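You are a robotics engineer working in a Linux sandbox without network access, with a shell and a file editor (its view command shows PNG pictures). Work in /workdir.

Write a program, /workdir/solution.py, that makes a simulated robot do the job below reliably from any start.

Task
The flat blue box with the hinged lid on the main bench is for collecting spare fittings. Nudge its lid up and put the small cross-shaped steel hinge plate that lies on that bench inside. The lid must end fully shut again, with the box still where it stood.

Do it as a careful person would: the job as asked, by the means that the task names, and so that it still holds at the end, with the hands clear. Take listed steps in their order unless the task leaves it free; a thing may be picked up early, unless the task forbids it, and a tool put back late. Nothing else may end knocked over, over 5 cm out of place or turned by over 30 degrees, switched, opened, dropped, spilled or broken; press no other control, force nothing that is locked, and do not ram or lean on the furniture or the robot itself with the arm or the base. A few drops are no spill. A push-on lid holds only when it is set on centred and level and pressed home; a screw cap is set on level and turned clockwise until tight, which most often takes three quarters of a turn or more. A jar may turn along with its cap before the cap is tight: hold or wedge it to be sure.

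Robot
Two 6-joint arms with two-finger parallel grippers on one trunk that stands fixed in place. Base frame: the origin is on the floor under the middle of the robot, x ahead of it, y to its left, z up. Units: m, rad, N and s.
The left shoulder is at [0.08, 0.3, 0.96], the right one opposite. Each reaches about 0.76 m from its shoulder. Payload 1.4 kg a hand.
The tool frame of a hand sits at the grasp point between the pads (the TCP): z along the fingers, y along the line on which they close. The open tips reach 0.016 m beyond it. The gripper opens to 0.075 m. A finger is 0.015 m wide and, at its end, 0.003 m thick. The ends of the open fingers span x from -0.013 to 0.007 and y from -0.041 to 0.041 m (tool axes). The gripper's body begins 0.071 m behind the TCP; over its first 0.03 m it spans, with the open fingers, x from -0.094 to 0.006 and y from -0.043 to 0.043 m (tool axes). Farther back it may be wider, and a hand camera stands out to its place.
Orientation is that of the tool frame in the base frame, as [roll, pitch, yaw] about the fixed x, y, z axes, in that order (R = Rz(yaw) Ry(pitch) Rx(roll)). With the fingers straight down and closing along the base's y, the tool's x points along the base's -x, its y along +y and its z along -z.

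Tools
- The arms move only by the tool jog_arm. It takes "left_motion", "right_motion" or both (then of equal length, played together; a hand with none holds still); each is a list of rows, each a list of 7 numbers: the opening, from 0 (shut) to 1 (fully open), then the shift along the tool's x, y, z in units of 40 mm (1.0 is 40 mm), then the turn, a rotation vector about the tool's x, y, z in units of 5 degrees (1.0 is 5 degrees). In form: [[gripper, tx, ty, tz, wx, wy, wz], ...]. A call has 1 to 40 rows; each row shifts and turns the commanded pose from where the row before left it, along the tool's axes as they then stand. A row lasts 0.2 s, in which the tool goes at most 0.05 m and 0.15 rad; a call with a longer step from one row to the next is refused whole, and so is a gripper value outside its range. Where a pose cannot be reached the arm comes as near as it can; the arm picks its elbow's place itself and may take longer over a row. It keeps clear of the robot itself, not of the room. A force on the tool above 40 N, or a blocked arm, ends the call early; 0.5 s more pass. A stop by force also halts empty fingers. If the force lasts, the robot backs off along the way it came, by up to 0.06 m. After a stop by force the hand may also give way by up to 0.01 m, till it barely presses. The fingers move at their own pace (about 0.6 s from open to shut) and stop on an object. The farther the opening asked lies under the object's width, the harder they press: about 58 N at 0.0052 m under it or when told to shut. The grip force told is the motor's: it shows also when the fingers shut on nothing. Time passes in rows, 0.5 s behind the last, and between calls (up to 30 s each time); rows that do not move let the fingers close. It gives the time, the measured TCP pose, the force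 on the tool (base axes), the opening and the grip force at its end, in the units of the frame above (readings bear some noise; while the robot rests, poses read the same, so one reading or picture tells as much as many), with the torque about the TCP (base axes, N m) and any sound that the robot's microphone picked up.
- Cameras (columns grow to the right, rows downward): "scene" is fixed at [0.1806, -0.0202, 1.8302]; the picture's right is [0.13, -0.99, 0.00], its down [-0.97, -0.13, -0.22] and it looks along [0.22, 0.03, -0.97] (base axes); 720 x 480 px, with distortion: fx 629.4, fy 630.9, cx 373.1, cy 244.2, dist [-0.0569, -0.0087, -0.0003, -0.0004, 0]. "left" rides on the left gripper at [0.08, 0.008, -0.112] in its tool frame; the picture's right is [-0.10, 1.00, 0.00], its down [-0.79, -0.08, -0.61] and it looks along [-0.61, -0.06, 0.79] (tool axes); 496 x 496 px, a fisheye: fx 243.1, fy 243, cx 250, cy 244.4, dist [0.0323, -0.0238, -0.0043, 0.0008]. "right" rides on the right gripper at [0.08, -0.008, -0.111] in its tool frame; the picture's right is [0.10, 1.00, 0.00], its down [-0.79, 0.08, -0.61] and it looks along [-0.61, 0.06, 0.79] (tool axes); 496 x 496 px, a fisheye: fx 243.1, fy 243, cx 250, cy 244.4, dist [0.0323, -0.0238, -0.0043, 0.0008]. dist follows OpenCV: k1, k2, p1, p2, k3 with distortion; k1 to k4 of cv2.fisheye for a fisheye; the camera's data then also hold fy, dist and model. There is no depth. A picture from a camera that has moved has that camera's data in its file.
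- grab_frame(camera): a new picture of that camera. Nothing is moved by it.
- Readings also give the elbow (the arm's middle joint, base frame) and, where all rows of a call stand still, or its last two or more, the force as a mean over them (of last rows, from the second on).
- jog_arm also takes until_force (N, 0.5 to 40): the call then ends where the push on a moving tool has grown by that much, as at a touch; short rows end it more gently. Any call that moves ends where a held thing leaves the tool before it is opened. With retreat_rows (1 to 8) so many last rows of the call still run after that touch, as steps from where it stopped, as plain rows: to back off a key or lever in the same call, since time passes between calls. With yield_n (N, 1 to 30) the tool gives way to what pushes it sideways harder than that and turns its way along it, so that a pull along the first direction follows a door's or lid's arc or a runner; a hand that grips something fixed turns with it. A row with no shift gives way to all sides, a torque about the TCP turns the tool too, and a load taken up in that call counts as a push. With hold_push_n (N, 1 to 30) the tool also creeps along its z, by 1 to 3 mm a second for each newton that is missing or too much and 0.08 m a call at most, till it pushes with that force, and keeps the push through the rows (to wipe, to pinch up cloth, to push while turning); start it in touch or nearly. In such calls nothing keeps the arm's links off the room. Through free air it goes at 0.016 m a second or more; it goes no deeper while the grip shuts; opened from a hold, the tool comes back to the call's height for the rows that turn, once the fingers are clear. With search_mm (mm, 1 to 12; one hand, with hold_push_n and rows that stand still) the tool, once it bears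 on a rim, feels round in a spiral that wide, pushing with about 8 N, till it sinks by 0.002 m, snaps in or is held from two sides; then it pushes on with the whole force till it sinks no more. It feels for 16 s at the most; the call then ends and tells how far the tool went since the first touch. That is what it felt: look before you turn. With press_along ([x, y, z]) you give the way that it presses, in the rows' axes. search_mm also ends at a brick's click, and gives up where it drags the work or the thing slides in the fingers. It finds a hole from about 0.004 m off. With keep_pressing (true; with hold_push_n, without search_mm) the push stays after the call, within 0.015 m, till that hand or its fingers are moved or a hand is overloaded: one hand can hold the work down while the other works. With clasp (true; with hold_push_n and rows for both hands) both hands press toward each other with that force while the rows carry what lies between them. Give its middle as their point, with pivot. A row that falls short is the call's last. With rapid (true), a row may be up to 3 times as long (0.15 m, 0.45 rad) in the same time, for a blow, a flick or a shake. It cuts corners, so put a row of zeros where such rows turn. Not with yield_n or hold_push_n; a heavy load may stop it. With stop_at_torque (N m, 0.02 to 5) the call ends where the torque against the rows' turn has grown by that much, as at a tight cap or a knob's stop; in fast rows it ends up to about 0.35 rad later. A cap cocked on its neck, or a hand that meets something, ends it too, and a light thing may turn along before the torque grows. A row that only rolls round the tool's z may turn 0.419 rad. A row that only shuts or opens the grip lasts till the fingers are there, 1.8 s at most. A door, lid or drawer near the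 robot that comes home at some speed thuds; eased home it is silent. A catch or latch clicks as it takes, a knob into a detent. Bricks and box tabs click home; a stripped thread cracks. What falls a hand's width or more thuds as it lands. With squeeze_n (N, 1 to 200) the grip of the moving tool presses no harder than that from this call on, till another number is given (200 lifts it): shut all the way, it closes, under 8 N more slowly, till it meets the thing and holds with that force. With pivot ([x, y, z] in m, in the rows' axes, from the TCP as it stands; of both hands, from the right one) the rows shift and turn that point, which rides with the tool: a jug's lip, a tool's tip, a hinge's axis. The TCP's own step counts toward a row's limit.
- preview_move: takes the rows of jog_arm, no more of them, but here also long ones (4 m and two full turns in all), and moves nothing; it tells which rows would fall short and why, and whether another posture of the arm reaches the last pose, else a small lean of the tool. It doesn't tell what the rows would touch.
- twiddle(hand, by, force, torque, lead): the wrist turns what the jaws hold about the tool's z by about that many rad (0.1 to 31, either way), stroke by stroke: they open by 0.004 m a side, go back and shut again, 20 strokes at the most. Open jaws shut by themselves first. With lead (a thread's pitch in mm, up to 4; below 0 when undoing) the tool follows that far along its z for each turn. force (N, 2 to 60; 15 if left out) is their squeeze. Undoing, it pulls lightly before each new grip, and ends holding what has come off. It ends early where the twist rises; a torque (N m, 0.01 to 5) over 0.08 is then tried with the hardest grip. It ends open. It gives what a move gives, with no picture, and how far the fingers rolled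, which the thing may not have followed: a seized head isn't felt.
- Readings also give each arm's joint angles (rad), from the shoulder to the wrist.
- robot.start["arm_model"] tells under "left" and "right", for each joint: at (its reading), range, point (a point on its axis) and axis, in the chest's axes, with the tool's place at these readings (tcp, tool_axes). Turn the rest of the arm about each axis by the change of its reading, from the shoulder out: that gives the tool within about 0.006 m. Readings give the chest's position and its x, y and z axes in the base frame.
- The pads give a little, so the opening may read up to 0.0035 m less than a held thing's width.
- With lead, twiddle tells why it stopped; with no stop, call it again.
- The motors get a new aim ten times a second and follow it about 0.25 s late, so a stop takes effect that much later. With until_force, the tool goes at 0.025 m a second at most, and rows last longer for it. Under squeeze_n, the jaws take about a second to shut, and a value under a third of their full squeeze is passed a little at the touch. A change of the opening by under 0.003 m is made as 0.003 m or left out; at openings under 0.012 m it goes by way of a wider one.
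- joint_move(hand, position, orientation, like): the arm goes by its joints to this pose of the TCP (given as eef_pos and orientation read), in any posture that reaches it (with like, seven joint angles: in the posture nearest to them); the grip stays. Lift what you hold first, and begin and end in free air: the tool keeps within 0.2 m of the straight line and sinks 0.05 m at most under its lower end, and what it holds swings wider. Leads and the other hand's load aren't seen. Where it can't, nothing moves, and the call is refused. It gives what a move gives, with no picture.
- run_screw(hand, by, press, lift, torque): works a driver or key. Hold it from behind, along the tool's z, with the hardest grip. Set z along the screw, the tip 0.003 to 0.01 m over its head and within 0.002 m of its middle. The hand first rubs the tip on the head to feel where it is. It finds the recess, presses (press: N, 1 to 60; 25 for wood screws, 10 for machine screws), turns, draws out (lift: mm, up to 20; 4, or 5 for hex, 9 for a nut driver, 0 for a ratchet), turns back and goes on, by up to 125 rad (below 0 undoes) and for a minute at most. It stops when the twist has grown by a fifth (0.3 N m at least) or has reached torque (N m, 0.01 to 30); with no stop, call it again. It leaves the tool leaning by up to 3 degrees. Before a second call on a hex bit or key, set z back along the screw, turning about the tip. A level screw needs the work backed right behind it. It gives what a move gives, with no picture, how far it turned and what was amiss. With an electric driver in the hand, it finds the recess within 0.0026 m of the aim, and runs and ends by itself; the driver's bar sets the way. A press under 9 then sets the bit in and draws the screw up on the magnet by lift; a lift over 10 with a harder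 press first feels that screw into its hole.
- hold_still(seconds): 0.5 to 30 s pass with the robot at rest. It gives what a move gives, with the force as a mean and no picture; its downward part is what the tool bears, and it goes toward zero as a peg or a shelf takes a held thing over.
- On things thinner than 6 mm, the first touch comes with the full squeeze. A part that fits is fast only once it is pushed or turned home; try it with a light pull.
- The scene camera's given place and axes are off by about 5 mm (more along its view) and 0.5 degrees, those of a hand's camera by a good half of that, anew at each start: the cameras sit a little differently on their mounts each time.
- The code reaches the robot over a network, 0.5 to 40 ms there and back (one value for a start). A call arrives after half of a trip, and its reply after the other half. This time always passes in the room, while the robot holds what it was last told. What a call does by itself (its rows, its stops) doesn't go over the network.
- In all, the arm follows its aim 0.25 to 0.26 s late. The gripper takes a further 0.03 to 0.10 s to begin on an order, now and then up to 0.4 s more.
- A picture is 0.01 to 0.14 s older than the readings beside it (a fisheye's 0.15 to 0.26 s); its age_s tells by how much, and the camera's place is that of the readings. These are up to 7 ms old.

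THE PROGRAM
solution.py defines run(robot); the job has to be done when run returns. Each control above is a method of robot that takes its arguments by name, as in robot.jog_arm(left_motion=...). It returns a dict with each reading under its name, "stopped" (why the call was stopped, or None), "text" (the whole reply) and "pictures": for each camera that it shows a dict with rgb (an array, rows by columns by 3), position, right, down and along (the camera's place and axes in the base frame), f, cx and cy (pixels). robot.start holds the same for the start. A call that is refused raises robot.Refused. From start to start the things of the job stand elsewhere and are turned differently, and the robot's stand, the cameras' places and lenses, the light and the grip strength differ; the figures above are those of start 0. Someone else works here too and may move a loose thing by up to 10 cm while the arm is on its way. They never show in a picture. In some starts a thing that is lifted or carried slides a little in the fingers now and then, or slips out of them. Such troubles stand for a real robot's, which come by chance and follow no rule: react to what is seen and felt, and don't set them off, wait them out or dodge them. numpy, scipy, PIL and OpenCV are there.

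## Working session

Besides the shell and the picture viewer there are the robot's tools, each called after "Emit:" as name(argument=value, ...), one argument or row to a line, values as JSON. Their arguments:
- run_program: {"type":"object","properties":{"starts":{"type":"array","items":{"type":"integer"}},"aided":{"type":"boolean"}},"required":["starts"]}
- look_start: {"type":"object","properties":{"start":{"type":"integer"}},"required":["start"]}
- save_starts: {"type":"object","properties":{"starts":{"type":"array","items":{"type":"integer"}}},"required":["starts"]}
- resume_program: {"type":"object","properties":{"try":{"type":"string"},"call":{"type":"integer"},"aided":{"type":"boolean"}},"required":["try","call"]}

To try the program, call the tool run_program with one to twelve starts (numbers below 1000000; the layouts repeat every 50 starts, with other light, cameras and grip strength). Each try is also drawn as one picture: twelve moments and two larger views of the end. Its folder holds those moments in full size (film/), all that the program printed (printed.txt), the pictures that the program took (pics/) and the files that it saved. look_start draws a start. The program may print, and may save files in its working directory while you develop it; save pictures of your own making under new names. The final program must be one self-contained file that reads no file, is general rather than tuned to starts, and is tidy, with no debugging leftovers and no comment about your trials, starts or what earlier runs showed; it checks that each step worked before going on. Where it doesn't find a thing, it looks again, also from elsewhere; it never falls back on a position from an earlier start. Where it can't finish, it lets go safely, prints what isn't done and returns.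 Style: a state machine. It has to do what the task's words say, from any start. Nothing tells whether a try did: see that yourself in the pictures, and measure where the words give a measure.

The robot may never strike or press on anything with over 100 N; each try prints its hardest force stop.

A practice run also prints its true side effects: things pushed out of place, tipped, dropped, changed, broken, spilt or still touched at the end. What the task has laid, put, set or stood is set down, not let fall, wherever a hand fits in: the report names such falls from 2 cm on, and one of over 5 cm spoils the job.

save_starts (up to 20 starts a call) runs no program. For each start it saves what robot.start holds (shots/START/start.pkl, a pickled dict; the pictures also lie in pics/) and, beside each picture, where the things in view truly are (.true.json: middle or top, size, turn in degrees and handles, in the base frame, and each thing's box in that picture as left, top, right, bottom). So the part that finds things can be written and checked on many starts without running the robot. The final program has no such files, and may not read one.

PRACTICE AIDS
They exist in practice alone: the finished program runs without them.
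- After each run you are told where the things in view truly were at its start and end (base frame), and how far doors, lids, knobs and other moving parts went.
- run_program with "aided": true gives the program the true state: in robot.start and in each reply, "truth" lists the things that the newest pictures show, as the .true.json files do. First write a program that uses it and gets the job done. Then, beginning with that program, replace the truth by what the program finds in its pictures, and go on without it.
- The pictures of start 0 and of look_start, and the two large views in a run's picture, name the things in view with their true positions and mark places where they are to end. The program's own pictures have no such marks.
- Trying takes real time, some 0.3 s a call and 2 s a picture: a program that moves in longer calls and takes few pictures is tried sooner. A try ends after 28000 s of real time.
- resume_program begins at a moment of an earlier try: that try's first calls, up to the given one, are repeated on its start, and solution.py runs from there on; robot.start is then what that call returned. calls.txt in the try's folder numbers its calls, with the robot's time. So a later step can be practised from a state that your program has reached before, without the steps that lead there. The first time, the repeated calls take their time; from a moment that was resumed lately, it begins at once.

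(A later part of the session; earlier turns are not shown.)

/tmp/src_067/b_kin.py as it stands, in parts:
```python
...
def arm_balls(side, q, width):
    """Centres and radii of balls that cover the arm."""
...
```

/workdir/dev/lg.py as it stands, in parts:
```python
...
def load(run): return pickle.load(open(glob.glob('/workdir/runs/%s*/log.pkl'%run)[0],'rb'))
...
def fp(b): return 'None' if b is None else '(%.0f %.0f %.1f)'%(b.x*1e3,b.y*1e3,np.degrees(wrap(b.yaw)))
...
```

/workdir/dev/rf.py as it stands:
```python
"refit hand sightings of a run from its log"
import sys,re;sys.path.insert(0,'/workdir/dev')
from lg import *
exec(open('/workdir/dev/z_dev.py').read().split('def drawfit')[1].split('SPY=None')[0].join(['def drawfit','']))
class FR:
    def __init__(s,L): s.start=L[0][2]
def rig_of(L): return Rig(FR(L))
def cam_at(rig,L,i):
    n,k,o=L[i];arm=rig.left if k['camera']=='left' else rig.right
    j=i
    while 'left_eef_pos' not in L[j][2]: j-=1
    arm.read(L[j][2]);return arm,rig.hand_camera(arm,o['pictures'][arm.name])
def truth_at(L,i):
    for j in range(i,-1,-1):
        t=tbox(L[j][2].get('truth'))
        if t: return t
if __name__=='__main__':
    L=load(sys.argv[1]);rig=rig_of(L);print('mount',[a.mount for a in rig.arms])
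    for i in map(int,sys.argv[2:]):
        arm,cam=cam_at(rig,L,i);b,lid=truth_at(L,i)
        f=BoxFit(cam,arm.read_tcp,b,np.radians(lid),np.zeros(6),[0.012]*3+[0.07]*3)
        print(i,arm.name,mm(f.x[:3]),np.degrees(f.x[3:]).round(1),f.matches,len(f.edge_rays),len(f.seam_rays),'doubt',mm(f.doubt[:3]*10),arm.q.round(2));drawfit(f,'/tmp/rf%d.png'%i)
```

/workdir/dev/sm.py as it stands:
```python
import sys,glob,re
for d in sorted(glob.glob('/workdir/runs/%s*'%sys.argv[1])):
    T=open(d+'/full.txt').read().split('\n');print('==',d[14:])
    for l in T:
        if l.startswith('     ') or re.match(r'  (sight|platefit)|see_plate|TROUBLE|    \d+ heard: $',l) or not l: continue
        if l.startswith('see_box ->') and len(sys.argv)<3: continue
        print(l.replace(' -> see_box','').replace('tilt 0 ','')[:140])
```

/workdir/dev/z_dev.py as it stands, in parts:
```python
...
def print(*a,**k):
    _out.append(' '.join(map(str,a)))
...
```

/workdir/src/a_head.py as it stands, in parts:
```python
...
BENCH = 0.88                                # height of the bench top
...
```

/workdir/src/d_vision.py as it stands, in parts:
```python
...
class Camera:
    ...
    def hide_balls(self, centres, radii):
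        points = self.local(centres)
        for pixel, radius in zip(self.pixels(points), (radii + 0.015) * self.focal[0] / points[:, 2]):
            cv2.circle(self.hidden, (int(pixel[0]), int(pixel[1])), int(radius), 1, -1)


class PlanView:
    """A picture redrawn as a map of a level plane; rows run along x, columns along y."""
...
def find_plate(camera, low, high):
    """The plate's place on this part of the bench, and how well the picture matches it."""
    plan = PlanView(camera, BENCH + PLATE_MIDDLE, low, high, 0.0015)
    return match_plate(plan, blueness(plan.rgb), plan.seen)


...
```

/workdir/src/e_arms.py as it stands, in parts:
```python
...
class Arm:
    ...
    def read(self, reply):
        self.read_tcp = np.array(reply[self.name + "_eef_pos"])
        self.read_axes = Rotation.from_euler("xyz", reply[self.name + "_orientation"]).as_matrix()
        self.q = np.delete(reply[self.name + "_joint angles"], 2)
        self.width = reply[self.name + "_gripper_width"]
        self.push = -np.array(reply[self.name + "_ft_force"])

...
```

Emit:
run_program(
  starts=[34,26,49,30,2,45,15,33,10,31],
  aided=true,
)

```text
start 34: the program ran to its end; ended at 383 s after 302 calls; force stops 0; side effects: none; picture: runs/071_start34/film.png
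truly, at the start (base frame, m): hinge plate middle [0.512, 0.073, 0.884], turned 42.0 degrees; round knob middle [0.635, -0.42, 0.892], turned 90.0 degrees; lunch box middle [0.649, 0.06, 0.901], turned -85.0 degrees; lunch box lid middle [0.646, 0.06, 0.947], turned to -0.0 degrees (shut 0.0, open 105.0); freshly glued block middle [0.51, 0.69, 0.905], turned -88.0 degrees; filled trim board middle [0.8, -0.35, 0.889], turned -88.0 degrees; freshly glued block middle [0.57, 0.69, 0.905], turned -90.0 degrees; dark pine sample middle [0.675, 0.64, 0.89], turned -87.0 degrees; mitred return piece middle [0.77, -0.55, 0.889], turned -90.0 degrees; middle runner screw middle [0.84, 0.35, 0.91], slid to 0.0 (shut 0.0, open 0.014); right runner screw middle [0.84, 0.24, 0.896], slid to 0.014 (shut 0.0, open 0.014)
truly, at the end (base frame, m): freshly glued block middle [0.51, 0.69, 0.905], turned -88.0 degrees; round knob middle [0.635, -0.42, 0.892], turned 90.0 degrees; freshly glued block middle [0.57, 0.69, 0.905], turned -90.0 degrees; freshly filled sample board middle [0.55, -0.73, 0.889], turned -93.0 degrees; dark pine sample middle [0.675, 0.64, 0.89], turned -87.0 degrees
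truly, parts that move: lunch box lid turns from 0 (shut) to 105 (open) degrees: -0 at the start, -0 to 105 on the way, -0 at the end; middle runner screw slides from 0 (shut) to 14 (open) mm: 0 at the start, 0 to 0 on the way, 0 at the end; right runner screw slides from 0 (shut) to 14 (open) mm: 14 at the start, 14 to 14 on the way, 14 at the end; left runner screw slides from 0 (shut) to 14 (open) mm: 0 at the start, 0 to 0 on the way, 0 at the end; cordless drill chuck turns from 0 (shut) to 360 (open) degrees: 0 at the start, 0 to 0 on the way, 0 at the end; cordless screwdriver chuck turns from 0 (shut) to 360 (open) degrees: -0 at the start, -0 to -0 on the way, -0 at the end; glue gun switch turns from -25 (shut) to 25 (open) degrees: -25 at the start, -25 to -25 on the way, -25 at the end; glue gun trigger slides from 0 (shut) to 9 (open) mm: -0 at the start, -0 to -0 on the way, -0 at the end
pick_plate: the plate is no longer where it was / Done: the plate is in the box, which is shut and stands where it stood / end #302 t383  cpu 22

start 26: the program ran to its end; ended at 551 s after 436 calls; force stops 0; side effects: none; picture: runs/071_start26/film.png
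truly, at the start (base frame, m): hinge plate middle [0.504, 0.151, 0.884], turned 91.0 degrees; lunch box top [0.624, -0.073, 0.884], turned 55.0 degrees; round knob middle [0.675, -0.35, 0.892], turned 90.0 degrees; lunch box middle [0.624, -0.073, 0.901], turned 55.0 degrees; lunch box lid middle [0.626, -0.075, 0.947], turned to -0.0 degrees (shut 0.0, open 105.0); freshly glued block middle [0.51, 0.69, 0.905], turned -88.0 degrees; filled trim board middle [0.8, -0.35, 0.889], turned -88.0 degrees; freshly glued block middle [0.57, 0.69, 0.905], turned -90.0 degrees; dark pine sample middle [0.675, 0.64, 0.89], turned -87.0 degrees; mitred return piece middle [0.77, -0.55, 0.889], turned -90.0 degrees; middle runner screw middle [0.84, 0.35, 0.91], slid to 0.0 (shut 0.0, open 0.014); right runner screw middle [0.84, 0.24, 0.896], slid to 0.014 (shut 0.0, open 0.014)
truly, at the end (base frame, m): hinge plate middle [0.617, -0.1, 0.888], turned -137.0 degrees; freshly glued block middle [0.51, 0.69, 0.905], turned -88.0 degrees; freshly glued block middle [0.57, 0.69, 0.905], turned -90.0 degrees; freshly filled sample board middle [0.55, -0.73, 0.889], turned -93.0 degrees; round knob middle [0.675, -0.35, 0.892], turned 90.0 degrees; dark pine sample middle [0.675, 0.64, 0.89], turned -87.0 degrees
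truly, parts that move: lunch box lid turns from 0 (shut) to 105 (open) degrees: -0 at the start, -0 to 105 on the way, -0 at the end; middle runner screw slides from 0 (shut) to 14 (open) mm: 0 at the start, 0 to 0 on the way, 0 at the end; right runner screw slides from 0 (shut) to 14 (open) mm: 14 at the start, 14 to 14 on the way, 14 at the end; left runner screw slides from 0 (shut) to 14 (open) mm: 0 at the start, 0 to 0 on the way, 0 at the end; glue gun trigger slides from 0 (shut) to 9 (open) mm: -0 at the start, -0 to -0 on the way, -0 at the end; cordless drill chuck turns from 0 (shut) to 360 (open) degrees: 0 at the start, 0 to 0 on the way, 0 at the end; glue gun switch turns from -25 (shut) to 25 (open) degrees: -25 at the start, -25 to -25 on the way, -25 at the end
Done: the plate is in the box, which is shut and stands where it stood / end #436 t551  cpu 33

start 49: the program ran to its end; ended at 498 s after 392 calls; force stops 0; side effects: none; picture: runs/071_start49/film.png
truly, at the start (base frame, m): hinge plate middle [0.481, 0.031, 0.884], turned -177.0 degrees; lunch box top [0.58, -0.149, 0.884], turned -161.0 degrees; round knob middle [0.493, -0.45, 0.892], turned 90.0 degrees; lunch box middle [0.58, -0.149, 0.901], turned -161.0 degrees; lunch box lid middle [0.579, -0.146, 0.947], turned to -0.0 degrees (shut 0.0, open 105.0); freshly glued block middle [0.46, 0.59, 0.905], turned -88.0 degrees; freshly glued block middle [0.52, 0.59, 0.905], turned -90.0 degrees; dark pine sample middle [0.625, 0.54, 0.89], turned -87.0 degrees
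truly, at the end (base frame, m): round knob middle [0.493, -0.45, 0.892], turned 90.0 degrees; freshly glued block middle [0.46, 0.59, 0.905], turned -88.0 degrees; freshly glued block middle [0.52, 0.59, 0.905], turned -90.0 degrees; vice jaw middle [0.441, 0.8, 0.959], slid to -0.0 (shut 0.0, open 0.024); dark pine sample middle [0.625, 0.54, 0.89], turned -87.0 degrees; vice handle middle [0.345, 0.8, 0.875], turned to -0.0 degrees (shut 0.0, open 1440.0); freshly filled sample board middle [0.5, -0.83, 0.889], turned -93.0 degrees; pale pine sample middle [0.7, 0.53, 0.89], turned -90.0 degrees; lunch box lid middle [0.58, -0.147, 0.947], turned to -0.0 degrees (shut 0.0, open 105.0)
truly, parts that move: lunch box lid turns from 0 (shut) to 105 (open) degrees: -0 at the start, -0 to 105 on the way, -0 at the end; vice handle turns from 0 (shut) to 1440 (open) degrees: -0 at the start, -0 to -0 on the way, -0 at the end; vice jaw slides from 0 (shut) to 24 (open) mm: -0 at the start, -0 to -0 on the way, -0 at the end; left runner screw slides from 0 (shut) to 14 (open) mm: 0 at the start, 0 to 0 on the way, 0 at the end; glue gun switch turns from -25 (shut) to 25 (open) degrees: -25 at the start, -25 to -25 on the way, -25 at the end; glue gun trigger slides from 0 (shut) to 9 (open) mm: -0 at the start, -0 to -0 on the way, -0 at the end; cordless drill chuck turns from 0 (shut) to 360 (open) degrees: 0 at the start, 0 to 0 on the way, 0 at the end; right runner screw slides from 0 (shut) to 14 (open) mm: 14 at the start, 14 to 14 on the way, 14 at the end
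!! 56 stopped in row 3 (right hand): the arm was blocked (hand on some / Done: the plate is in the box, which is shut and stands where it stood / end #392 t498  cpu 31

start 30: the program ran to its end; ended at 468 s after 381 calls; force stops 0; side effects: none; picture: runs/071_start30/film.png
truly, at the start (base frame, m): hinge plate middle [0.637, 0.011, 0.884], turned -146.0 degrees; lunch box top [0.527, -0.262, 0.884], turned -21.0 degrees; lunch box middle [0.527, -0.262, 0.901], turned -21.0 degrees; lunch box lid middle [0.526, -0.264, 0.947], turned to -0.0 degrees (shut 0.0, open 105.0); freshly glued block middle [0.51, 0.59, 0.905], turned -88.0 degrees; freshly glued block middle [0.57, 0.59, 0.905], turned -90.0 degrees; dark pine sample middle [0.675, 0.54, 0.89], turned -87.0 degrees; round knob middle [0.635, -0.485, 0.892], turned 90.0 degrees; pale pine sample middle [0.75, 0.53, 0.89], turned -90.0 degrees
truly, at the end (base frame, m): lunch box top [0.529, -0.262, 0.884], turned -21.0 degrees; freshly glued block middle [0.51, 0.59, 0.905], turned -88.0 degrees; lunch box lid middle [0.528, -0.264, 0.947], turned to -0.0 degrees (shut 0.0, open 105.0); freshly glued block middle [0.57, 0.59, 0.905], turned -90.0 degrees; lunch box middle [0.529, -0.262, 0.902], turned -21.0 degrees; vice handle middle [0.395, 0.8, 0.875], turned to -0.0 degrees (shut 0.0, open 1440.0); round knob middle [0.635, -0.485, 0.892], turned 90.0 degrees; vice jaw middle [0.491, 0.8, 0.959], slid to -0.0 (shut 0.0, open 0.024); dark pine sample middle [0.675, 0.54, 0.89], turned -87.0 degrees
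truly, parts that move: lunch box lid turns from 0 (shut) to 105 (open) degrees: -0 at the start, -0 to 105 on the way, -0 at the end; right runner screw slides from 0 (shut) to 14 (open) mm: 14 at the start, 14 to 14 on the way, 14 at the end; middle runner screw slides from 0 (shut) to 14 (open) mm: 0 at the start, 0 to 0 on the way, 0 at the end; vice handle turns from 0 (shut) to 1440 (open) degrees: -0 at the start, -0 to -0 on the way, -0 at the end; vice jaw slides from 0 (shut) to 24 (open) mm: -0 at the start, -0 to -0 on the way, -0 at the end; left runner screw slides from 0 (shut) to 14 (open) mm: 0 at the start, 0 to 0 on the way, 0 at the end
Done: the plate is in the box, which is shut and stands where it stood / end #381 t468 true (529 -262 -200.4) lid -0.0 tilt 0 cpu 26

start 2: the program ran to its end; ended at 551 s after 445 calls; force stops 1, the hardest at 40 N; side effects: none; picture: runs/071_start2/film.png
truly, at the start (base frame, m): hinge plate middle [0.631, 0.097, 0.884], turned 79.0 degrees; round knob middle [0.585, -0.3, 0.892], turned 90.0 degrees; freshly glued block middle [0.46, 0.59, 0.905], turned -88.0 degrees; freshly glued block middle [0.52, 0.59, 0.905], turned -90.0 degrees; lunch box middle [0.583, -0.06, 0.901], turned 100.0 degrees; lunch box lid middle [0.586, -0.06, 0.947], turned to -0.0 degrees (shut 0.0, open 105.0); dark pine sample middle [0.625, 0.54, 0.89], turned -87.0 degrees
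truly, at the end (base frame, m): lunch box top [0.586, -0.059, 0.884], turned 100.0 degrees; round knob middle [0.585, -0.3, 0.892], turned 90.0 degrees; freshly filled sample board middle [0.5, -0.83, 0.889], turned -93.0 degrees
truly, parts that move: lunch box lid turns from 0 (shut) to 105 (open) degrees: -0 at the start, -0 to 105 on the way, -0 at the end; right runner screw slides from 0 (shut) to 14 (open) mm: 14 at the start, 14 to 14 on the way, 14 at the end; middle runner screw slides from 0 (shut) to 14 (open) mm: 0 at the start, 0 to 0 on the way, 0 at the end; cordless drill chuck turns from 0 (shut) to 360 (open) degrees: 0 at the start, 0 to 0 on the way, 0 at the end; cordless screwdriver chuck turns from 0 (shut) to 360 (open) degrees: -0 at the start, -0 to -0 on the way, -0 at the end; left runner screw slides from 0 (shut) to 14 (open) mm: 0 at the start, 0 to 0 on the way, 0 at the end; vice handle turns from 0 (shut) to 1440 (open) degrees: -0 at the start, -0 to -0 on the way, -0 at the end; vice jaw slides from 0 (shut) to 24 (open) mm: -0 at the start, -0 to -0 on the way, -0 at the end
!! 276 None ["left hand out of reach, approached as far as the arm can / !! 338 stopped in row 3 (left hand): the force on the tool passed its  / Done: the plate is in the box, which is shut and stands where it stood / end #445 t551  cpu 37

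start 45: the program ran to its end; ended at 672 s after 424 calls; force stops 0; side effects: none; picture: runs/071_start45/film.png
truly, at the start (base frame, m): hinge plate middle [0.474, -0.08, 0.884], turned -53.0 degrees; lunch box top [0.508, -0.207, 0.884], turned -175.0 degrees; round knob middle [0.453, -0.45, 0.892], turned 90.0 degrees; lunch box middle [0.508, -0.207, 0.901], turned -175.0 degrees; lunch box lid middle [0.508, -0.204, 0.947], turned to -0.0 degrees (shut 0.0, open 105.0); freshly glued block middle [0.41, 0.59, 0.905], turned -88.0 degrees; freshly glued block middle [0.47, 0.59, 0.905], turned -90.0 degrees; dark pine sample middle [0.575, 0.54, 0.89], turned -87.0 degrees; pale pine sample middle [0.65, 0.53, 0.89], turned -90.0 degrees; filled trim board middle [0.7, -0.45, 0.889], turned -88.0 degrees; middle runner screw middle [0.74, 0.25, 0.91], slid to 0.0 (shut 0.0, open 0.014); left runner screw middle [0.74, 0.36, 0.91], slid to 0.0 (shut 0.0, open 0.014)
truly, at the end (base frame, m): hinge plate middle [0.462, 0.304, 0.884], turned 1.0 degrees; round knob middle [0.453, -0.45, 0.892], turned 90.0 degrees; freshly glued block middle [0.47, 0.59, 0.905], turned -90.0 degrees; dark pine sample middle [0.575, 0.54, 0.89], turned -87.0 degrees; lunch box lid middle [0.53, -0.225, 0.947], turned to -0.0 degrees (shut 0.0, open 105.0); lunch box middle [0.531, -0.227, 0.902], turned -159.0 degrees; pale pine sample middle [0.65, 0.53, 0.89], turned -90.0 degrees; freshly filled sample board middle [0.45, -0.83, 0.889], turned -93.0 degrees; filled trim board middle [0.7, -0.45, 0.889], turned -88.0 degrees; mitred return piece middle [0.67, -0.65, 0.889], turned -90.0 degrees
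truly, parts that move: lunch box lid turns from 0 (shut) to 105 (open) degrees: -0 at the start, -0 to -0 on the way, -0 at the end; middle runner screw slides from 0 (shut) to 14 (open) mm: 0 at the start, 0 to 0 on the way, 0 at the end; left runner screw slides from 0 (shut) to 14 (open) mm: 0 at the start, 0 to 0 on the way, 0 at the end; right runner screw slides from 0 (shut) to 14 (open) mm: 14 at the start, 14 to 14 on the way, 14 at the end; moisture meter switch turns from -25 (shut) to 25 (open) degrees: -25 at the start, -25 to -25 on the way, -25 at the end; glue gun trigger slides from 0 (shut) to 9 (open) mm: -0 at the start, -0 to -0 on the way, -0 at the end; glue gun switch turns from -25 (shut) to 25 (open) degrees: -25 at the start, -25 to -25 on the way, -25 at the end; vice jaw slides from 0 (shut) to 24 (open) mm: -0 at the start, -0 to -0 on the way, -0 at the end
pick_plate: the plate is no longer where it was / Not done: the plate is not in the box; the box is not back in its plac / end #424 t672 true (531 -227 21.2) lid -0.0 tilt 0 plate [0.462, 0.304

start 15: the program ran to its end; ended at 396 s after 289 calls; force stops 0; side effects: none; picture: runs/071_start15/film.png
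truly, at the start (base frame, m): hinge plate middle [0.591, -0.007, 0.884], turned -99.0 degrees; lunch box top [0.523, -0.235, 0.884], turned -118.0 degrees; lunch box middle [0.523, -0.235, 0.901], turned -118.0 degrees; lunch box lid middle [0.521, -0.234, 0.947], turned to -0.0 degrees (shut 0.0, open 105.0); round knob middle [0.531, -0.45, 0.892], turned 90.0 degrees; freshly glued block middle [0.46, 0.59, 0.905], turned -88.0 degrees; freshly glued block middle [0.52, 0.59, 0.905], turned -90.0 degrees; dark pine sample middle [0.625, 0.54, 0.89], turned -87.0 degrees
truly, at the end (base frame, m): hinge plate middle [0.452, 0.311, 0.884], turned -89.0 degrees; freshly glued block middle [0.46, 0.59, 0.905], turned -88.0 degrees; round knob middle [0.531, -0.45, 0.892], turned 90.0 degrees; freshly glued block middle [0.52, 0.59, 0.905], turned -90.0 degrees; lunch box lid middle [0.525, -0.231, 0.947], turned to -0.0 degrees (shut 0.0, open 105.0); lunch box middle [0.527, -0.232, 0.902], turned -120.0 degrees; dark pine sample middle [0.625, 0.54, 0.89], turned -87.0 degrees; pale pine sample middle [0.7, 0.53, 0.89], turned -90.0 degrees; freshly filled sample board middle [0.5, -0.83, 0.889], turned -93.0 degrees
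truly, parts that move: lunch box lid turns from 0 (shut) to 105 (open) degrees: -0 at the start, -0 to -0 on the way, -0 at the end; middle runner screw slides from 0 (shut) to 14 (open) mm: 0 at the start, 0 to 0 on the way, 0 at the end; right runner screw slides from 0 (shut) to 14 (open) mm: 14 at the start, 14 to 14 on the way, 14 at the end; left runner screw slides from 0 (shut) to 14 (open) mm: 0 at the start, 0 to 0 on the way, 0 at the end; vice jaw slides from 0 (shut) to 24 (open) mm: -0 at the start, -0 to -0 on the way, -0 at the end; vice handle turns from 0 (shut) to 1440 (open) degrees: -0 at the start, -0 to -0 on the way, -0 at the end
pick_plate: the plate is no longer where it was / pick_plate: the left hand's camera doesn't find the box where it was / pick_plate: the left hand's camera doesn't find the box where it was / Not done: the plate is not in the box / end #289 t396 true (527 -232 60.6) lid -0.0 tilt 0 plate [0.452, 0.311

start 33: the program ran to its end; ended at 340 s after 271 calls; force stops 0; side effects: none; picture: runs/071_start33/film.png
truly, at the start (base frame, m): hinge plate middle [0.601, 0.394, 0.884], turned 1.0 degrees; lunch box top [0.638, -0.001, 0.884], turned -100.0 degrees; round knob middle [0.635, -0.212, 0.892], turned 90.0 degrees; freshly glued block middle [0.51, 0.64, 0.905], turned -88.0 degrees; vice handle middle [0.395, 0.85, 0.875], turned to -0.0 degrees (shut 0.0, open 1440.0); freshly glued block middle [0.57, 0.64, 0.905], turned -90.0 degrees; vice jaw middle [0.491, 0.85, 0.959], slid to -0.0 (shut 0.0, open 0.024); lunch box middle [0.638, -0.001, 0.901], turned -100.0 degrees; lunch box lid middle [0.635, -0.001, 0.947], turned to -0.0 degrees (shut 0.0, open 105.0); filled trim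 board middle [0.8, -0.4, 0.889], turned -88.0 degrees; dark pine sample middle [0.675, 0.59, 0.89], turned -87.0 degrees
truly, at the end (base frame, m): freshly glued block middle [0.51, 0.64, 0.905], turned -88.0 degrees; freshly glued block middle [0.57, 0.64, 0.905], turned -90.0 degrees; vice handle middle [0.395, 0.85, 0.875], turned to -0.0 degrees (shut 0.0, open 1440.0); dark pine sample middle [0.675, 0.59, 0.89], turned -87.0 degrees; freshly filled sample board middle [0.55, -0.78, 0.889], turned -93.0 degrees; vice jaw middle [0.491, 0.85, 0.959], slid to -0.0 (shut 0.0, open 0.024)
truly, parts that move: vice handle turns from 0 (shut) to 1440 (open) degrees: -0 at the start, -0 to -0 on the way, -0 at the end; vice jaw slides from 0 (shut) to 24 (open) mm: -0 at the start, -0 to -0 on the way, -0 at the end; lunch box lid turns from 0 (shut) to 105 (open) degrees: -0 at the start, -0 to 105 on the way, -0 at the end; right runner screw slides from 0 (shut) to 14 (open) mm: 14 at the start, 14 to 14 on the way, 14 at the end; middle runner screw slides from 0 (shut) to 14 (open) mm: 0 at the start, 0 to 0 on the way, 0 at the end; left runner screw slides from 0 (shut) to 14 (open) mm: 0 at the start, 0 to 0 on the way, 0 at the end; cordless drill chuck turns from 0 (shut) to 360 (open) degrees: 0 at the start, 0 to 0 on the way, 0 at the end; glue gun switch turns from -25 (shut) to 25 (open) degrees: -25 at the start, -25 to -25 on the way, -25 at the end
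pick_plate: the plate is no longer where it was / Done: the plate is in the box, which is shut and stands where it stood / end #271 t340  cpu 18

start 10: the program ran to its end; ended at 494 s after 386 calls; force stops 1, the hardest at 40 N; side effects: none; picture: runs/071_start10/film.png
truly, at the start (base frame, m): hinge plate middle [0.587, 0.249, 0.884], turned -81.0 degrees; lunch box top [0.566, -0.087, 0.884], turned 14.0 degrees; round knob middle [0.585, -0.391, 0.892], turned 90.0 degrees; freshly glued block middle [0.46, 0.59, 0.905], turned -88.0 degrees; lunch box middle [0.566, -0.087, 0.901], turned 14.0 degrees; lunch box lid middle [0.567, -0.09, 0.947], turned to -0.0 degrees (shut 0.0, open 105.0); freshly glued block middle [0.52, 0.59, 0.905], turned -90.0 degrees; dark pine sample middle [0.625, 0.54, 0.89], turned -87.0 degrees
truly, at the end (base frame, m): hinge plate middle [0.547, -0.112, 0.888], turned 2.0 degrees; freshly glued block middle [0.46, 0.59, 0.905], turned -88.0 degrees; freshly glued block middle [0.52, 0.59, 0.905], turned -90.0 degrees; round knob middle [0.585, -0.391, 0.892], turned 90.0 degrees; vice handle middle [0.345, 0.8, 0.875], turned to -0.0 degrees (shut 0.0, open 1440.0); vice jaw middle [0.441, 0.8, 0.959], slid to -0.0 (shut 0.0, open 0.024); dark pine sample middle [0.625, 0.54, 0.89], turned -87.0 degrees; freshly filled sample board middle [0.5, -0.83, 0.889], turned -93.0 degrees; pale pine sample middle [0.7, 0.53, 0.89], turned -90.0 degrees
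truly, parts that move: lunch box lid turns from 0 (shut) to 105 (open) degrees: -0 at the start, -0 to 105 on the way, -0 at the end; vice handle turns from 0 (shut) to 1440 (open) degrees: -0 at the start, -0 to -0 on the way, -0 at the end; vice jaw slides from 0 (shut) to 24 (open) mm: -0 at the start, -0 to -0 on the way, -0 at the end; middle runner screw slides from 0 (shut) to 14 (open) mm: 0 at the start, 0 to 0 on the way, 0 at the end; right runner screw slides from 0 (shut) to 14 (open) mm: 14 at the start, 14 to 14 on the way, 14 at the end; left runner screw slides from 0 (shut) to 14 (open) mm: 0 at the start, 0 to 0 on the way, 0 at the end; moisture meter switch turns from -25 (shut) to 25 (open) degrees: -25 at the start, -25 to -25 on the way, -25 at the end; cordless drill chuck turns from 0 (shut) to 360 (open) degrees: 0 at the start, 0 to 0 on the way, 0 at the end
pick_plate: the plate is no longer where it was / !! 292 stopped in row 2 (right hand): the force on the tool passed its / Done: the plate is in the box, which is shut and stands where it stood / end #386 t494  cpu 30

start 31: the program ran to its end; ended at 475 s after 376 calls; force stops 1, the hardest at 40 N; side effects: none; picture: runs/071_start31/film.png
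truly, at the start (base frame, m): hinge plate middle [0.447, 0.07, 0.884], turned -7.0 degrees; lunch box top [0.526, -0.083, 0.884], turned -173.0 degrees; lunch box middle [0.526, -0.083, 0.901], turned -173.0 degrees; lunch box lid middle [0.526, -0.08, 0.947], turned to -0.0 degrees (shut 0.0, open 105.0); freshly glued block middle [0.41, 0.64, 0.905], turned -88.0 degrees; freshly glued block middle [0.47, 0.64, 0.905], turned -90.0 degrees; dark pine sample middle [0.575, 0.59, 0.89], turned -87.0 degrees; filled trim board middle [0.7, -0.4, 0.889], turned -88.0 degrees; pale pine sample middle [0.65, 0.58, 0.89], turned -90.0 degrees; left runner screw middle [0.74, 0.41, 0.91], slid to 0.0 (shut 0.0, open 0.014); right runner screw middle [0.74, 0.19, 0.896], slid to 0.014 (shut 0.0, open 0.014)
truly, at the end (base frame, m): lunch box top [0.529, -0.084, 0.884], turned -173.0 degrees; round knob middle [0.432, -0.4, 0.892], turned 90.0 degrees; freshly glued block middle [0.41, 0.64, 0.905], turned -88.0 degrees; freshly glued block middle [0.47, 0.64, 0.905], turned -90.0 degrees; dark pine sample middle [0.575, 0.59, 0.89], turned -87.0 degrees; freshly filled sample board middle [0.45, -0.78, 0.889], turned -93.0 degrees; mitred return piece middle [0.67, -0.6, 0.889], turned -90.0 degrees; filled trim board middle [0.7, -0.4, 0.889], turned -88.0 degrees; mitred return piece middle [0.67, -0.675, 0.889], turned -85.0 degrees
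truly, parts that move: lunch box lid turns from 0 (shut) to 105 (open) degrees: -0 at the start, -0 to 105 on the way, -0 at the end; left runner screw slides from 0 (shut) to 14 (open) mm: 0 at the start, 0 to 0 on the way, 0 at the end; right runner screw slides from 0 (shut) to 14 (open) mm: 14 at the start, 14 to 14 on the way, 14 at the end; middle runner screw slides from 0 (shut) to 14 (open) mm: 0 at the start, 0 to 0 on the way, 0 at the end; glue gun switch turns from -25 (shut) to 25 (open) degrees: -25 at the start, -25 to -25 on the way, -25 at the end; glue gun trigger slides from 0 (shut) to 9 (open) mm: -0 at the start, -0 to -0 on the way, -0 at the end; cordless drill chuck turns from 0 (shut) to 360 (open) degrees: 0 at the start, 0 to 0 on the way, 0 at the end; sander paddle switch slides from 0 (shut) to 5 (open) mm: -0 at the start, -0 to -0 on the way, -0 at the end
!! 291 stopped in row 3 (left hand): the force on the tool passed its  / Done: the plate is in the box, which is shut and stands where it stood / end #376 t475  cpu 32
```

```bash
cd /workdir; for s in 45 15; do python dev/sm.py 071_start$s | cut -c1-125 | grep -v "^  touch\|^  gap" | sed 's/ lid -0.0.*//'; done
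```

```text
== 071_start45
pick_plate: the plate is no longer where it was
pick_plate -> put_plate #56 t67 true (508 -207 5.1)
put_plate #75 t90 true (508 -207 5.1)
  slide (508 -201 4.7) -> (480 0 4.7) l[-72 36] t35- r[72 -36] t35
move_box_aside #101 t133 true (510 -209 6.3)
  slide (510 -203 6.1) -> (480 0 6.1) l[-72 36] t35- r[72 -36] t35
move_box_aside #130 t183 true (510 -209 6.3)
  slide (510 -203 6.2) -> (480 0 6.2) l[-72 36] t35- r[72 -36] t35
move_box_aside #157 t232 true (514 -211 8.0)
  slide (514 -205 7.9) -> (480 0 7.9) l[-72 36] t35- r[72 -36] t35
move_box_aside #185 t282 true (516 -213 9.8)
  slide (516 -207 9.8) -> (508 -201 4.7) l[-72 36] t35- r[72 -36] t35
return_box #216 t332 true (519 -216 11.5)
  slide (519 -209 11.0) -> (508 -201 4.7) l[-72 36] t35- r[72 -36] t35
return_box #233 t358 true (520 -216 12.1)
  slide (520 -210 11.8) -> (508 -201 4.7) l[-72 36] t39- r[72 -36] t35
return_box #247 t383 true (522 -218 13.3)
  slide (522 -212 12.9) -> (508 -201 4.7) l[-72 36] t39- r[72 -36] t35
return_box #265 t410 true (521 -218 13.3)
  slide (521 -212 12.8) -> (508 -201 4.7) l[-72 36] t39- r[72 -36] t35
return_box #278 t433 true (526 -221 15.7)
  slide (526 -215 15.7) -> (508 -201 4.7) l[-72 36] t39- r[72 -36] t35
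return_box #295 t459 true (527 -222 16.3)
  slide (527 -215 16.3) -> (508 -201 4.7) l[-72 36] t39- r[72 -36] t35
return_box #312 t486 true (528 -222 16.8)
  slide (528 -216 16.6) -> (508 -201 4.7) l[-72 36] t39- r[72 -36] t35
return_box #328 t512 true (529 -223 17.5)
  slide (529 -217 17.3) -> (508 -201 4.7) l[-72 36] t39- r[72 -36] t35
return_box #343 t536 true (531 -226 19.9)
  slide (531 -220 19.7) -> (508 -201 4.7) l[-72 36] t39- r[72 -36] t35
return_box #359 t564 true (531 -226 19.9)
  slide (531 -220 19.9) -> (508 -201 4.7) l[-72 36] t39- r[72 -36] t35
return_box #374 t588 true (531 -227 20.4)
  slide (531 -220 20.0) -> (508 -201 4.7) l[-72 36] t39- r[72 -36] t35
return_box #388 t612 true (531 -227 20.4)
  slide (531 -221 20.4) -> (508 -201 4.7) l[-72 36] t39- r[72 -36] t35
return_box #403 t638 true (531 -227 20.4)
  slide (531 -221 20.5) -> (508 -201 4.7) l[-72 36] t39- r[72 -36] t35
return_box #422 t665 true (531 -227 21.2)
Not done: the plate is not in the box; the box is not back in its place
end #424 t672 true (531 -227 21.2)
== 071_start15
pick_plate: the plate is no longer where it was
  slide (533 -239 61.5) -> (480 -299 61.5) r[0 0] t22
move_box_aside #37 t51 true (474 -294 61.9)
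pick_plate: the left hand's camera doesn't find the box where it was
pick_plate: the left hand's camera doesn't find the box where it was
pick_plate -> put_plate #86 t110 true (474 -294 61.9)
put_plate #104 t132 true (474 -294 61.9)
  slide (484 -297 61.5) -> (480 0 61.5) r[0 0] t30
move_box_aside #138 t182 true (479 -3 62.7)
  slide (488 -7 62.6) -> (480 -67 62.6) l[79 19] t35 r[-79 -19] t30
move_box_aside #173 t234 true (474 -72 61.9)
  slide (483 -76 61.9) -> (480 0 61.9) l[72 36] t35 r[-72 -36] t22
move_box_aside #209 t286 true (477 7 64.5)
  slide (486 4 64.3) -> (519 -166 62.3) l[72 36] t35- r[-72 -36] t22
return_box #247 t340 true (510 -167 60.6)
  slide (520 -170 60.6) -> (529 -218 61.2) l[72 36] t39- r[-72 -36] t22
return_box #270 t370 true (525 -220 60.6)
  slide (535 -224 60.3) -> (533 -239 60.3) r[0 0] t22
return_box #287 t393 true (527 -232 60.6)
Not done: the plate is not in the box
end #289 t396 true (527 -232 60.6)
```

```bash
cd /workdir; for s in 45 15; do grep "^see_plate" runs/071_start$s/full.txt | cut -c1-150; done; grep "sight" runs/071_start45/full.txt | sed -n 1,14p;  python dev/lg.py 071_start45 84 102 | cut -c1-200; sed -n '/^def plate_pattern/,$p' src/d_vision.py
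```

```text
see_plate -> pick_plate plate (476 -74 126.0) s0.72 l sk180 t34>35 #3 t5 true (508 -207 5.1) lid -0.0 tilt 0 plate [0.474, -0.08, 0.884] t0
see_plate -> pick_plate plate (538 -56 131.0) s0.68 l sk180 t37>35 #19 t28 true (508 -207 5.1) lid -0.0 tilt 0 plate [0.539, -0.062, 0.884] t0
see_plate -> move_box_aside plate None  #90 t116 true (508 -207 5.1) lid -0.0 tilt 0 plate [0.462, 0.304, 0.884] t0
see_plate -> move_box_aside plate None  #116 t164 true (510 -209 6.3) lid -0.0 tilt 0 plate [0.462, 0.304, 0.884] t0
see_plate -> move_box_aside plate None  #145 t215 true (510 -209 6.3) lid -0.0 tilt 0 plate [0.462, 0.304, 0.884] t0
see_plate -> move_box_aside plate None  #172 t263 true (514 -211 8.0) lid -0.0 tilt 0 plate [0.462, 0.304, 0.884] t0
see_plate -> move_box_aside plate None  #200 t313 true (516 -213 9.8) lid -0.0 tilt 0 plate [0.462, 0.304, 0.884] t0
see_plate -> pick_plate plate (602 -11 79.0) s0.58 l sk270 t43>40 #3 t4 true (523 -235 61.9) lid -0.0 tilt 0 plate [0.591, -0.007, 0.884] t0
see_plate -> move_box_aside plate (539 -84 75.0)  #22 t30 true (523 -235 61.9) lid -0.0 tilt 0 plate [0.528, -0.08, 0.884] t0
see_plate -> pick_plate plate (539 -84 77.0) s0.58 l sk270 t43>40 #39 t52 true (474 -294 61.9) lid -0.0 tilt 0 plate [0.528, -0.08, 0.884] t0
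see_plate -> pick_plate plate (539 -84 75.0) s0.61 l sk270 t40>40 #44 t62 true (474 -294 61.9) lid -0.0 tilt 0 plate [0.528, -0.08, 0.884] t0
see_plate -> pick_plate plate (539 -84 75.0) s0.61 l sk270 t40>40 #49 t72 true (474 -294 61.9) lid -0.0 tilt 0 plate [0.528, -0.08, 0.884] t0
see_plate -> move_box_aside plate None  #119 t158 true (474 -294 61.9) lid -0.0 tilt 0 plate [0.452, 0.311, 0.884] t0
see_plate -> move_box_aside plate None  #153 t211  plate [0.452, 0.311, 0.884] t0
see_plate -> move_box_aside plate None  #188 t262  plate [0.452, 0.311, 0.884] t0
see_plate -> move_box_aside plate None  #224 t314  plate [0.452, 0.311, 0.884] t0
  sight 6 left [-9 8 7] [-0.7 -5.1 -1.5] m99/85+14
  sight 22 left [-9 7 6] [-0.8 -5.1 -1.5] m101/84+17
  sight 83 left [-1 0 11] [-0.2 -5.8  0.3] m99/84+15
  sight 88 right [2 3 -12] [-2.   2.7 -0.6] m145/146+0
  sight 93 left [0 0 -4] [-2.4 -3.1 -2.7] m99/94+5
  sight 94 right [3 9 -10] [-1.5  3.6 -0.2] m162/160+2
  sight 109 left [4 -1 6] [-0.8 -5.6 -0.1] m92/78+14
  sight 114 right [1 5 -14] [-2.1  2.5 -0.7] m130/130+0
  sight 119 left [0 0 -5] [-2.8 -3.3 -2.5] m103/92+11
  sight 120 right [4 9 -11] [-1.3  3.8  0.2] m155/154+1
  sight 138 left [3 -1 5] [-1.  -5.7 -0.1] m95/80+15
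  sight 143 right [2 4 -13] [-2.1  2.8 -0.6] m131/131+0
  sight 148 left [0 -2 -7] [-2.2 -3.7 -2.2] m98/92+6
  sight 149 right [4 9 -10] [-1.5  3.6 -0.1] m158/156+2
84 grab left
85 jog_ |*[ 294  479  114] t12 F[ -6  -3  -3] |*[ 290 -475  119] t14 F[  1   1   1] 16 (508 -207 5.1) -0.0 [ 462  304    4] 
86 jog_ | [ 293  479  114] t12 F[ -2  -0  -2] |*[ 497 -172  239] t48 F[  6   4   7] 15 (508 -207 5.1) -0.0 [ 462  304    4] 
87 hold | [ 293  479  114] t12 F[ -2  -1  -1] | [ 497 -172  240] t48 F[  4   2   4] 0 (508 -207 5.1) -0.0 [ 462  304    4] 
88 grab right
89 grab right
90 jog_ | [ 293  479  113] t12 F[ -1  -0  -1] |*[ 294 -478  132] t16 F[ -0  -1   1] 15 (508 -207 5.1) -0.0 [ 462  304    4] 
91 jog_ |*[ 422 -161  111] t32 F[  7  -7   3] |*[ 569 -244  124] t38 F[  6   0   2] 34 (508 -207 5.1) -0.0 [ 462  304    4] 
92 hold | [ 422 -161  111] t32 F[  3  -3   2] | [ 569 -244  124] t38 F[  6  -1   3] 0 (508 -207 5.1) -0.0 [ 462  304    4] 
93 grab left
94 grab right
95 jog_ |*[ 430 -170  105] t32 F[ -1   0  -3] |*[ 580 -242  100] t39 F[ 10   1   4] 3 (508 -207 5.1) -0.0 [ 462  304    4] 
96 jog_ |*[ 433 -172   86] t31 F[  6  -7   2] |*[ 580 -237   95] t39 F[ -1  -0  -2] 1 (508 -207 5.1) -0.0 [ 462  304    4] 
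97 jog_ |*[ 431 -168   63] t29 F[ -2   1 -12] |*[ 578 -239   84] t38 F[  6  -0  -8] 5 (508 -207 5.1) -0.0 [ 462  304    4] 
98 jog_ |*[ 431 -167   63] t29 F[ -2   3 -10] |*[ 578 -239   85] t38 F[ -2   1 -11] 2 (508 -207 5.1) -0.0 [ 462  304    4] 
99 jog_ |*[ 435 -174   65] t32 F[ -6   6  -3] |*[ 580 -238   87] t39 F[ -1   0  -3] 3 (511 -209 6.3) -0.0 [ 462  304    4] 
100 jog_ |*[ 424 -163   74] t29 F[  0  -3   3] |*[ 570 -241  106] t38 F[  4  -1   5] 3 (510 -209 6.3) -0.0 [ 462  304    4] 
101 jog_ |*[ 424 -161  104] t32 F[ -4   4  -1] |*[ 570 -247  116] t39 F[ -3  -1   1] 1 (510 -209 6.3) -0.0 [ 462  304    4] 
def plate_pattern(plan, yaw):
    """The plate as it shows in the middle of a map, and a window that takes in a strip of bench round it."""
    eye = plan.eye - plan.points.mean((0, 1))
    slant = -eye[:2] / max(eye[2], np.linalg.norm(eye[:2]) / 4)
    half = round((0.038 + 0.005 * np.linalg.norm(slant)) / plan.step)
    pattern = np.zeros((2 * half + 1,) * 2, np.uint8)
    for solid in PLATE_GREY:
        points = (solid @ rot_z(yaw).T)[:, :2] + (solid[:, 2:] - PLATE_MIDDLE) * slant
        outline = cv2.convexHull((16 * (points[:, ::-1] / plan.step + half)).astype(np.int32))
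        cv2.fillConvexPoly(pattern, outline, 1, shift=4)
    window = grow(pattern, round(0.009 / plan.step)).astype(np.float32)
    return cv2.GaussianBlur(pattern.astype(np.float32), (0, 0), 1.0), window / window.sum()


def match_plate(plan, blue, seen):
    """The place at which a map best shows the plate as a raised patch, and how well (1 is best)."""
    seen = seen.astype(np.float32)

    def blur(image, kernel):
        return cv2.filter2D(image, -1, kernel, borderType=cv2.BORDER_CONSTANT)

    def match(yaw, blue, seen):
        pattern, window = plate_pattern(plan, yaw)
        pattern -= (pattern * window).sum()
        share = np.maximum(blur(seen, window), 0.3)
        mean, square = blur(blue * seen, window) / share, blur(blue * blue * seen, window) / share
        product = blur(blue * seen, pattern * window) - mean * blur(seen, pattern * window)
        spread = np.sqrt(np.maximum(square - mean ** 2, 0) + 0.03 ** 2)
        return product / spread / np.sqrt((pattern ** 2 * window).sum() * share) * (share > 0.6)

    yaws = np.radians(np.arange(0, 180, 15))
    scores = np.array([match(yaw, blue, seen) for yaw in yaws])
    index, row, column = np.unravel_index(scores.argmax(), scores.shape)
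    reach = round(0.06 / plan.step)
    top, left = max(row - reach, 0), max(column - reach, 0)
    patch = np.s_[top:row + reach, left:column + reach]
    yaws = yaws[index] + np.radians(np.arange(-12, 13, 2))
    scores = np.array([match(yaw, blue[patch], seen[patch]) for yaw in yaws])
    index, row, column = np.unravel_index(scores.argmax(), scores.shape)
    return Place(*plan.position(top + row, left + column), yaws[index]), scores.max()


def find_plate(camera, low, high):
    """The plate's place on this part of the bench, and how well the picture matches it."""
    plan = PlanView(camera, BENCH + PLATE_MIDDLE, low, high, 0.0015)
    return match_plate(plan, blueness(plan.rgb), plan.seen)


def plate_in_box(camera, box):
    """How well the picture matches the plate on the floor of the open box."""
    plan = PlanView(camera, BENCH + FLOOR + PLATE_MIDDLE, box.centre[:2] - 0.11, box.centre[:2] + 0.11, 0.0015)
    mouth = plan.carry(camera.mask([camera.local(box.world(box_ring(SEAM, 0.007)))])) > 0
    floor = (abs(box.local(plan.points)[..., :2]) < [0.098, 0.062]).all(2)
    return match_plate(plan, -blueness(plan.rgb), plan.seen & mouth & floor)[1]


def find_bench_edge(camera, box):
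    """The x at which the bench's wood begins."""
    plan = PlanView(camera.without(box, 0.0), BENCH, BENCH_LOW, BENCH_HIGH, 0.003)
    blue, light = blueness(plan.rgb), np.log(plan.rgb.mean(2) + 6)
    offset = plan.points - box.centre
    sure_bench = plan.seen & (abs(offset[..., 0] - 0.02) < 0.04) & (abs(offset[..., 1]) < 0.35)
    wood = (abs(blue - np.median(blue[sure_bench])) < 0.1) & (light > np.median(light[sure_bench]) - 0.2)
    middle = plan.seen & (abs(plan.points[..., 1]) < 0.3)
    share = (wood & middle).sum(1) / np.maximum(middle.sum(1), 1)
    return plan.position(np.cumsum(0.5 - share)[plan.points[:, 0, 0] < box.x].argmax() + 1, 0)[0]


def find_fingertip(camera, expected, toward_tip):
    """The pixel at which a dark finger ends near the expected one, or None."""
    across = np.array([-toward_tip[1], toward_tip[0]])
    i, j = np.meshgrid(np.arange(-26, 14, 0.25), np.arange(-20, 20, 0.25), indexing="ij")
    red = cv2.GaussianBlur(camera.rgb[..., 0].astype(np.float32), (0, 0), 0.6)
    light = sample(red, expected + i[..., None] * toward_tip + j[..., None] * across)
    dark, ground = np.percentile(light[:40, 50:110], 30), np.percentile(light[80:], 30)
    count, labels = cv2.connectedComponents((light < (dark + ground) / 2).astype(np.uint8))
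    finger = labels == np.bincount(labels[:20, 50:110].ravel(), minlength=count + 1)[1:].argmax() + 1
    widths = finger.sum(1) * 0.25
    end = np.nonzero(widths >= 2)[0].max(initial=0)
    if ground < 1.35 * dark + 10 or not 40 <= end < len(widths) - 5 or widths[end - 16:end].max() > 14:
        return None
    last = np.s_[end - 12:end + 1]
    return expected + i[end, 0] * toward_tip + j[last][finger[last]].mean() * across


def find_mount(camera, tcp, axes, width):
    """How far (tool axes) a hand's camera sits off its given place, by the fingertips in its picture; or None."""
    tips = np.array([[0.0035, s * (width / 2 + 0.0015), 0.0178] for s in (1, -1)])
    backs = tips + [[-0.001, s * 0.003, -0.012] for s in (1, -1)]

    def pixels(points):
        return camera.pixels(camera.local(points @ axes.T + tcp))

    found = [find_fingertip(camera, tip, unit(tip - back)) for tip, back in zip(pixels(tips), pixels(backs))]
    if any(pixel is None for pixel in found):
        return None
    errors, slope = linearise(lambda d: np.r_[(pixels(tips - d) - found).ravel() / 0.6, d / 0.003], np.zeros(3))
    return -np.linalg.lstsq(slope, errors, rcond=None)[0]
```

```bash
cd /workdir; cat > /tmp/t3.py <<'E'
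import sys;sys.path.insert(0,'/workdir/dev')
from rf import *
ims=[]
for run,ids in (('071_start45',range(76,91)),('071_start15',range(105,120)),('071_start2',range(60,66)),('071_start30',range(55,66))):
    L=load(run);rig=rig_of(L);row=[]
    for i in ids:
        n,k,o=L[i]
        if n!='grab_frame':
            for a in rig.arms:a.read(o)
            continue
        cam=Camera(o['pictures'][k['camera']])
        if k['camera']=='scene':
            for arm in rig.arms: cam.hide_balls(*arm_balls(arm.side, arm.q, arm.width))
        else: cam=cam_at(rig,L,i)[1]
        p,m=find_plate(cam,(0.36,0.2),(0.6,0.42));print(run,i,k['camera'],fp(p),'%.2f'%m)
        pv=PlanView(cam,BENCH+.0045,(0.36,0.2),(0.6,0.44),0.001);im=pv.rgb[::-1,::-1,::-1].copy();im[~pv.seen[::-1,::-1]]//=2;row.append(im)
    ims.append(np.hstack((row+[np.zeros_like(row[0])]*6)[:6]))
cv2.imwrite('/tmp/v.png',np.vstack(ims))
E
python /tmp/t3.py
```

```text
071_start45 77 scene (483 305 115.0) 0.45
071_start45 78 scene (483 305 115.0) 0.45
071_start45 80 scene (483 305 115.0) 0.45
071_start45 83 left (554 293 93.0) 0.32
071_start45 84 left (566 214 4.0) 0.31
071_start45 88 right (518 398 81.0) 0.44
071_start45 89 right (483 384 9.0) 0.48
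071_start15 106 scene (550 294 75.0) 0.47
071_start15 107 scene (549 292 79.0) 0.47
071_start15 109 scene (549 293 79.0) 0.46
071_start15 112 left (519 328 82.0) 0.43
071_start15 113 left (519 328 82.0) 0.43
071_start15 117 right (447 326 90.0) 0.59
071_start15 118 right (447 326 94.0) 0.57
071_start2 60 scene (447 310 90.0) 0.73
071_start2 63 left (360 200 -12.0) 0.00
071_start2 64 right (573 398 69.0) 0.53Traceback (most recent call last):
  File "/tmp/t3.py", line 17, in <module>
    ims.append(np.hstack((row+[np.zeros_like(row[0])]*6)[:6]))
                                             ~~~^^^
IndexError: list index out of range
```

View /tmp/v.png

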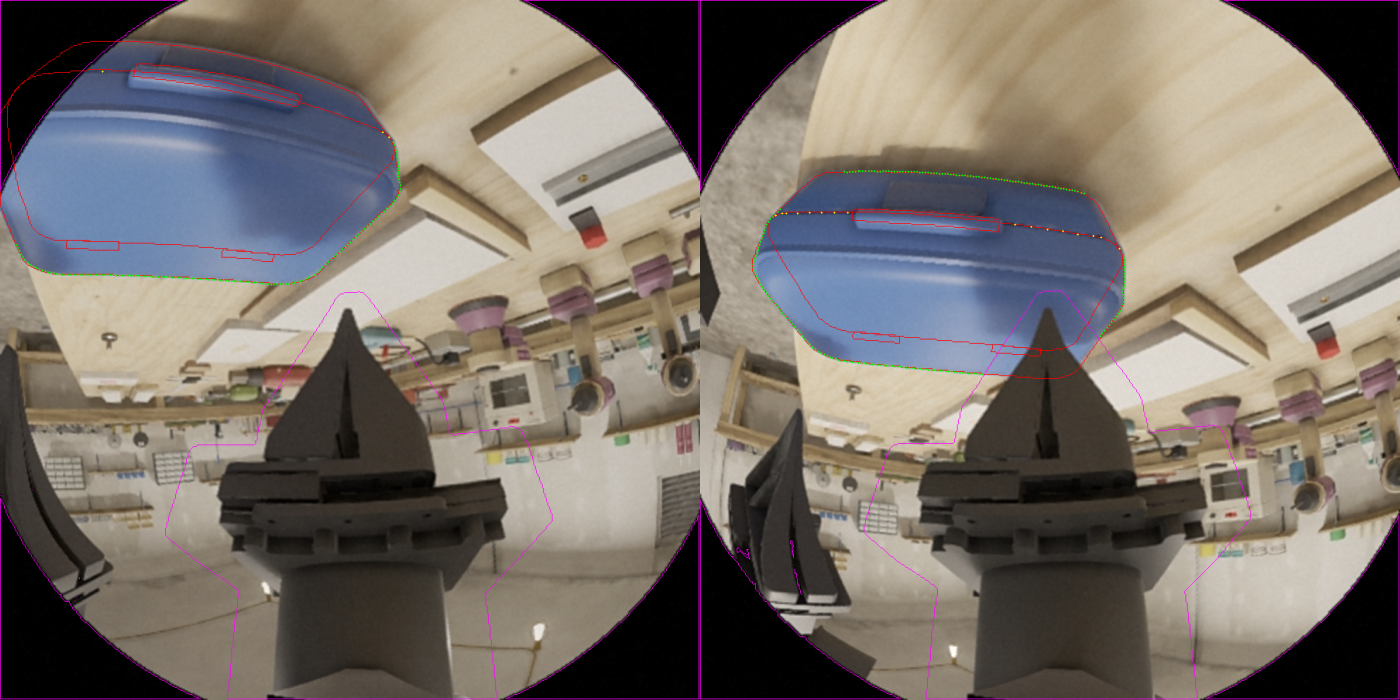

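```bash
cd /workdir; sed -i "s/,('071_start30',range(55,66))//; s/np.zeros_like(row\[0\])\]\*6)\[:6\]/np.zeros_like(row[0])]*7)[1:7]/; s/range(60,66)/range(55,69)/" /tmp/t3.py; python /tmp/t3.py | tail -5
```

```text
071_start15 117 right (447 326 90.0) 0.59
071_start15 118 right (447 326 94.0) 0.57
071_start2 60 scene (447 310 90.0) 0.82
071_start2 63 left (360 200 -12.0) 0.00
071_start2 64 right (573 398 69.0) 0.53
```

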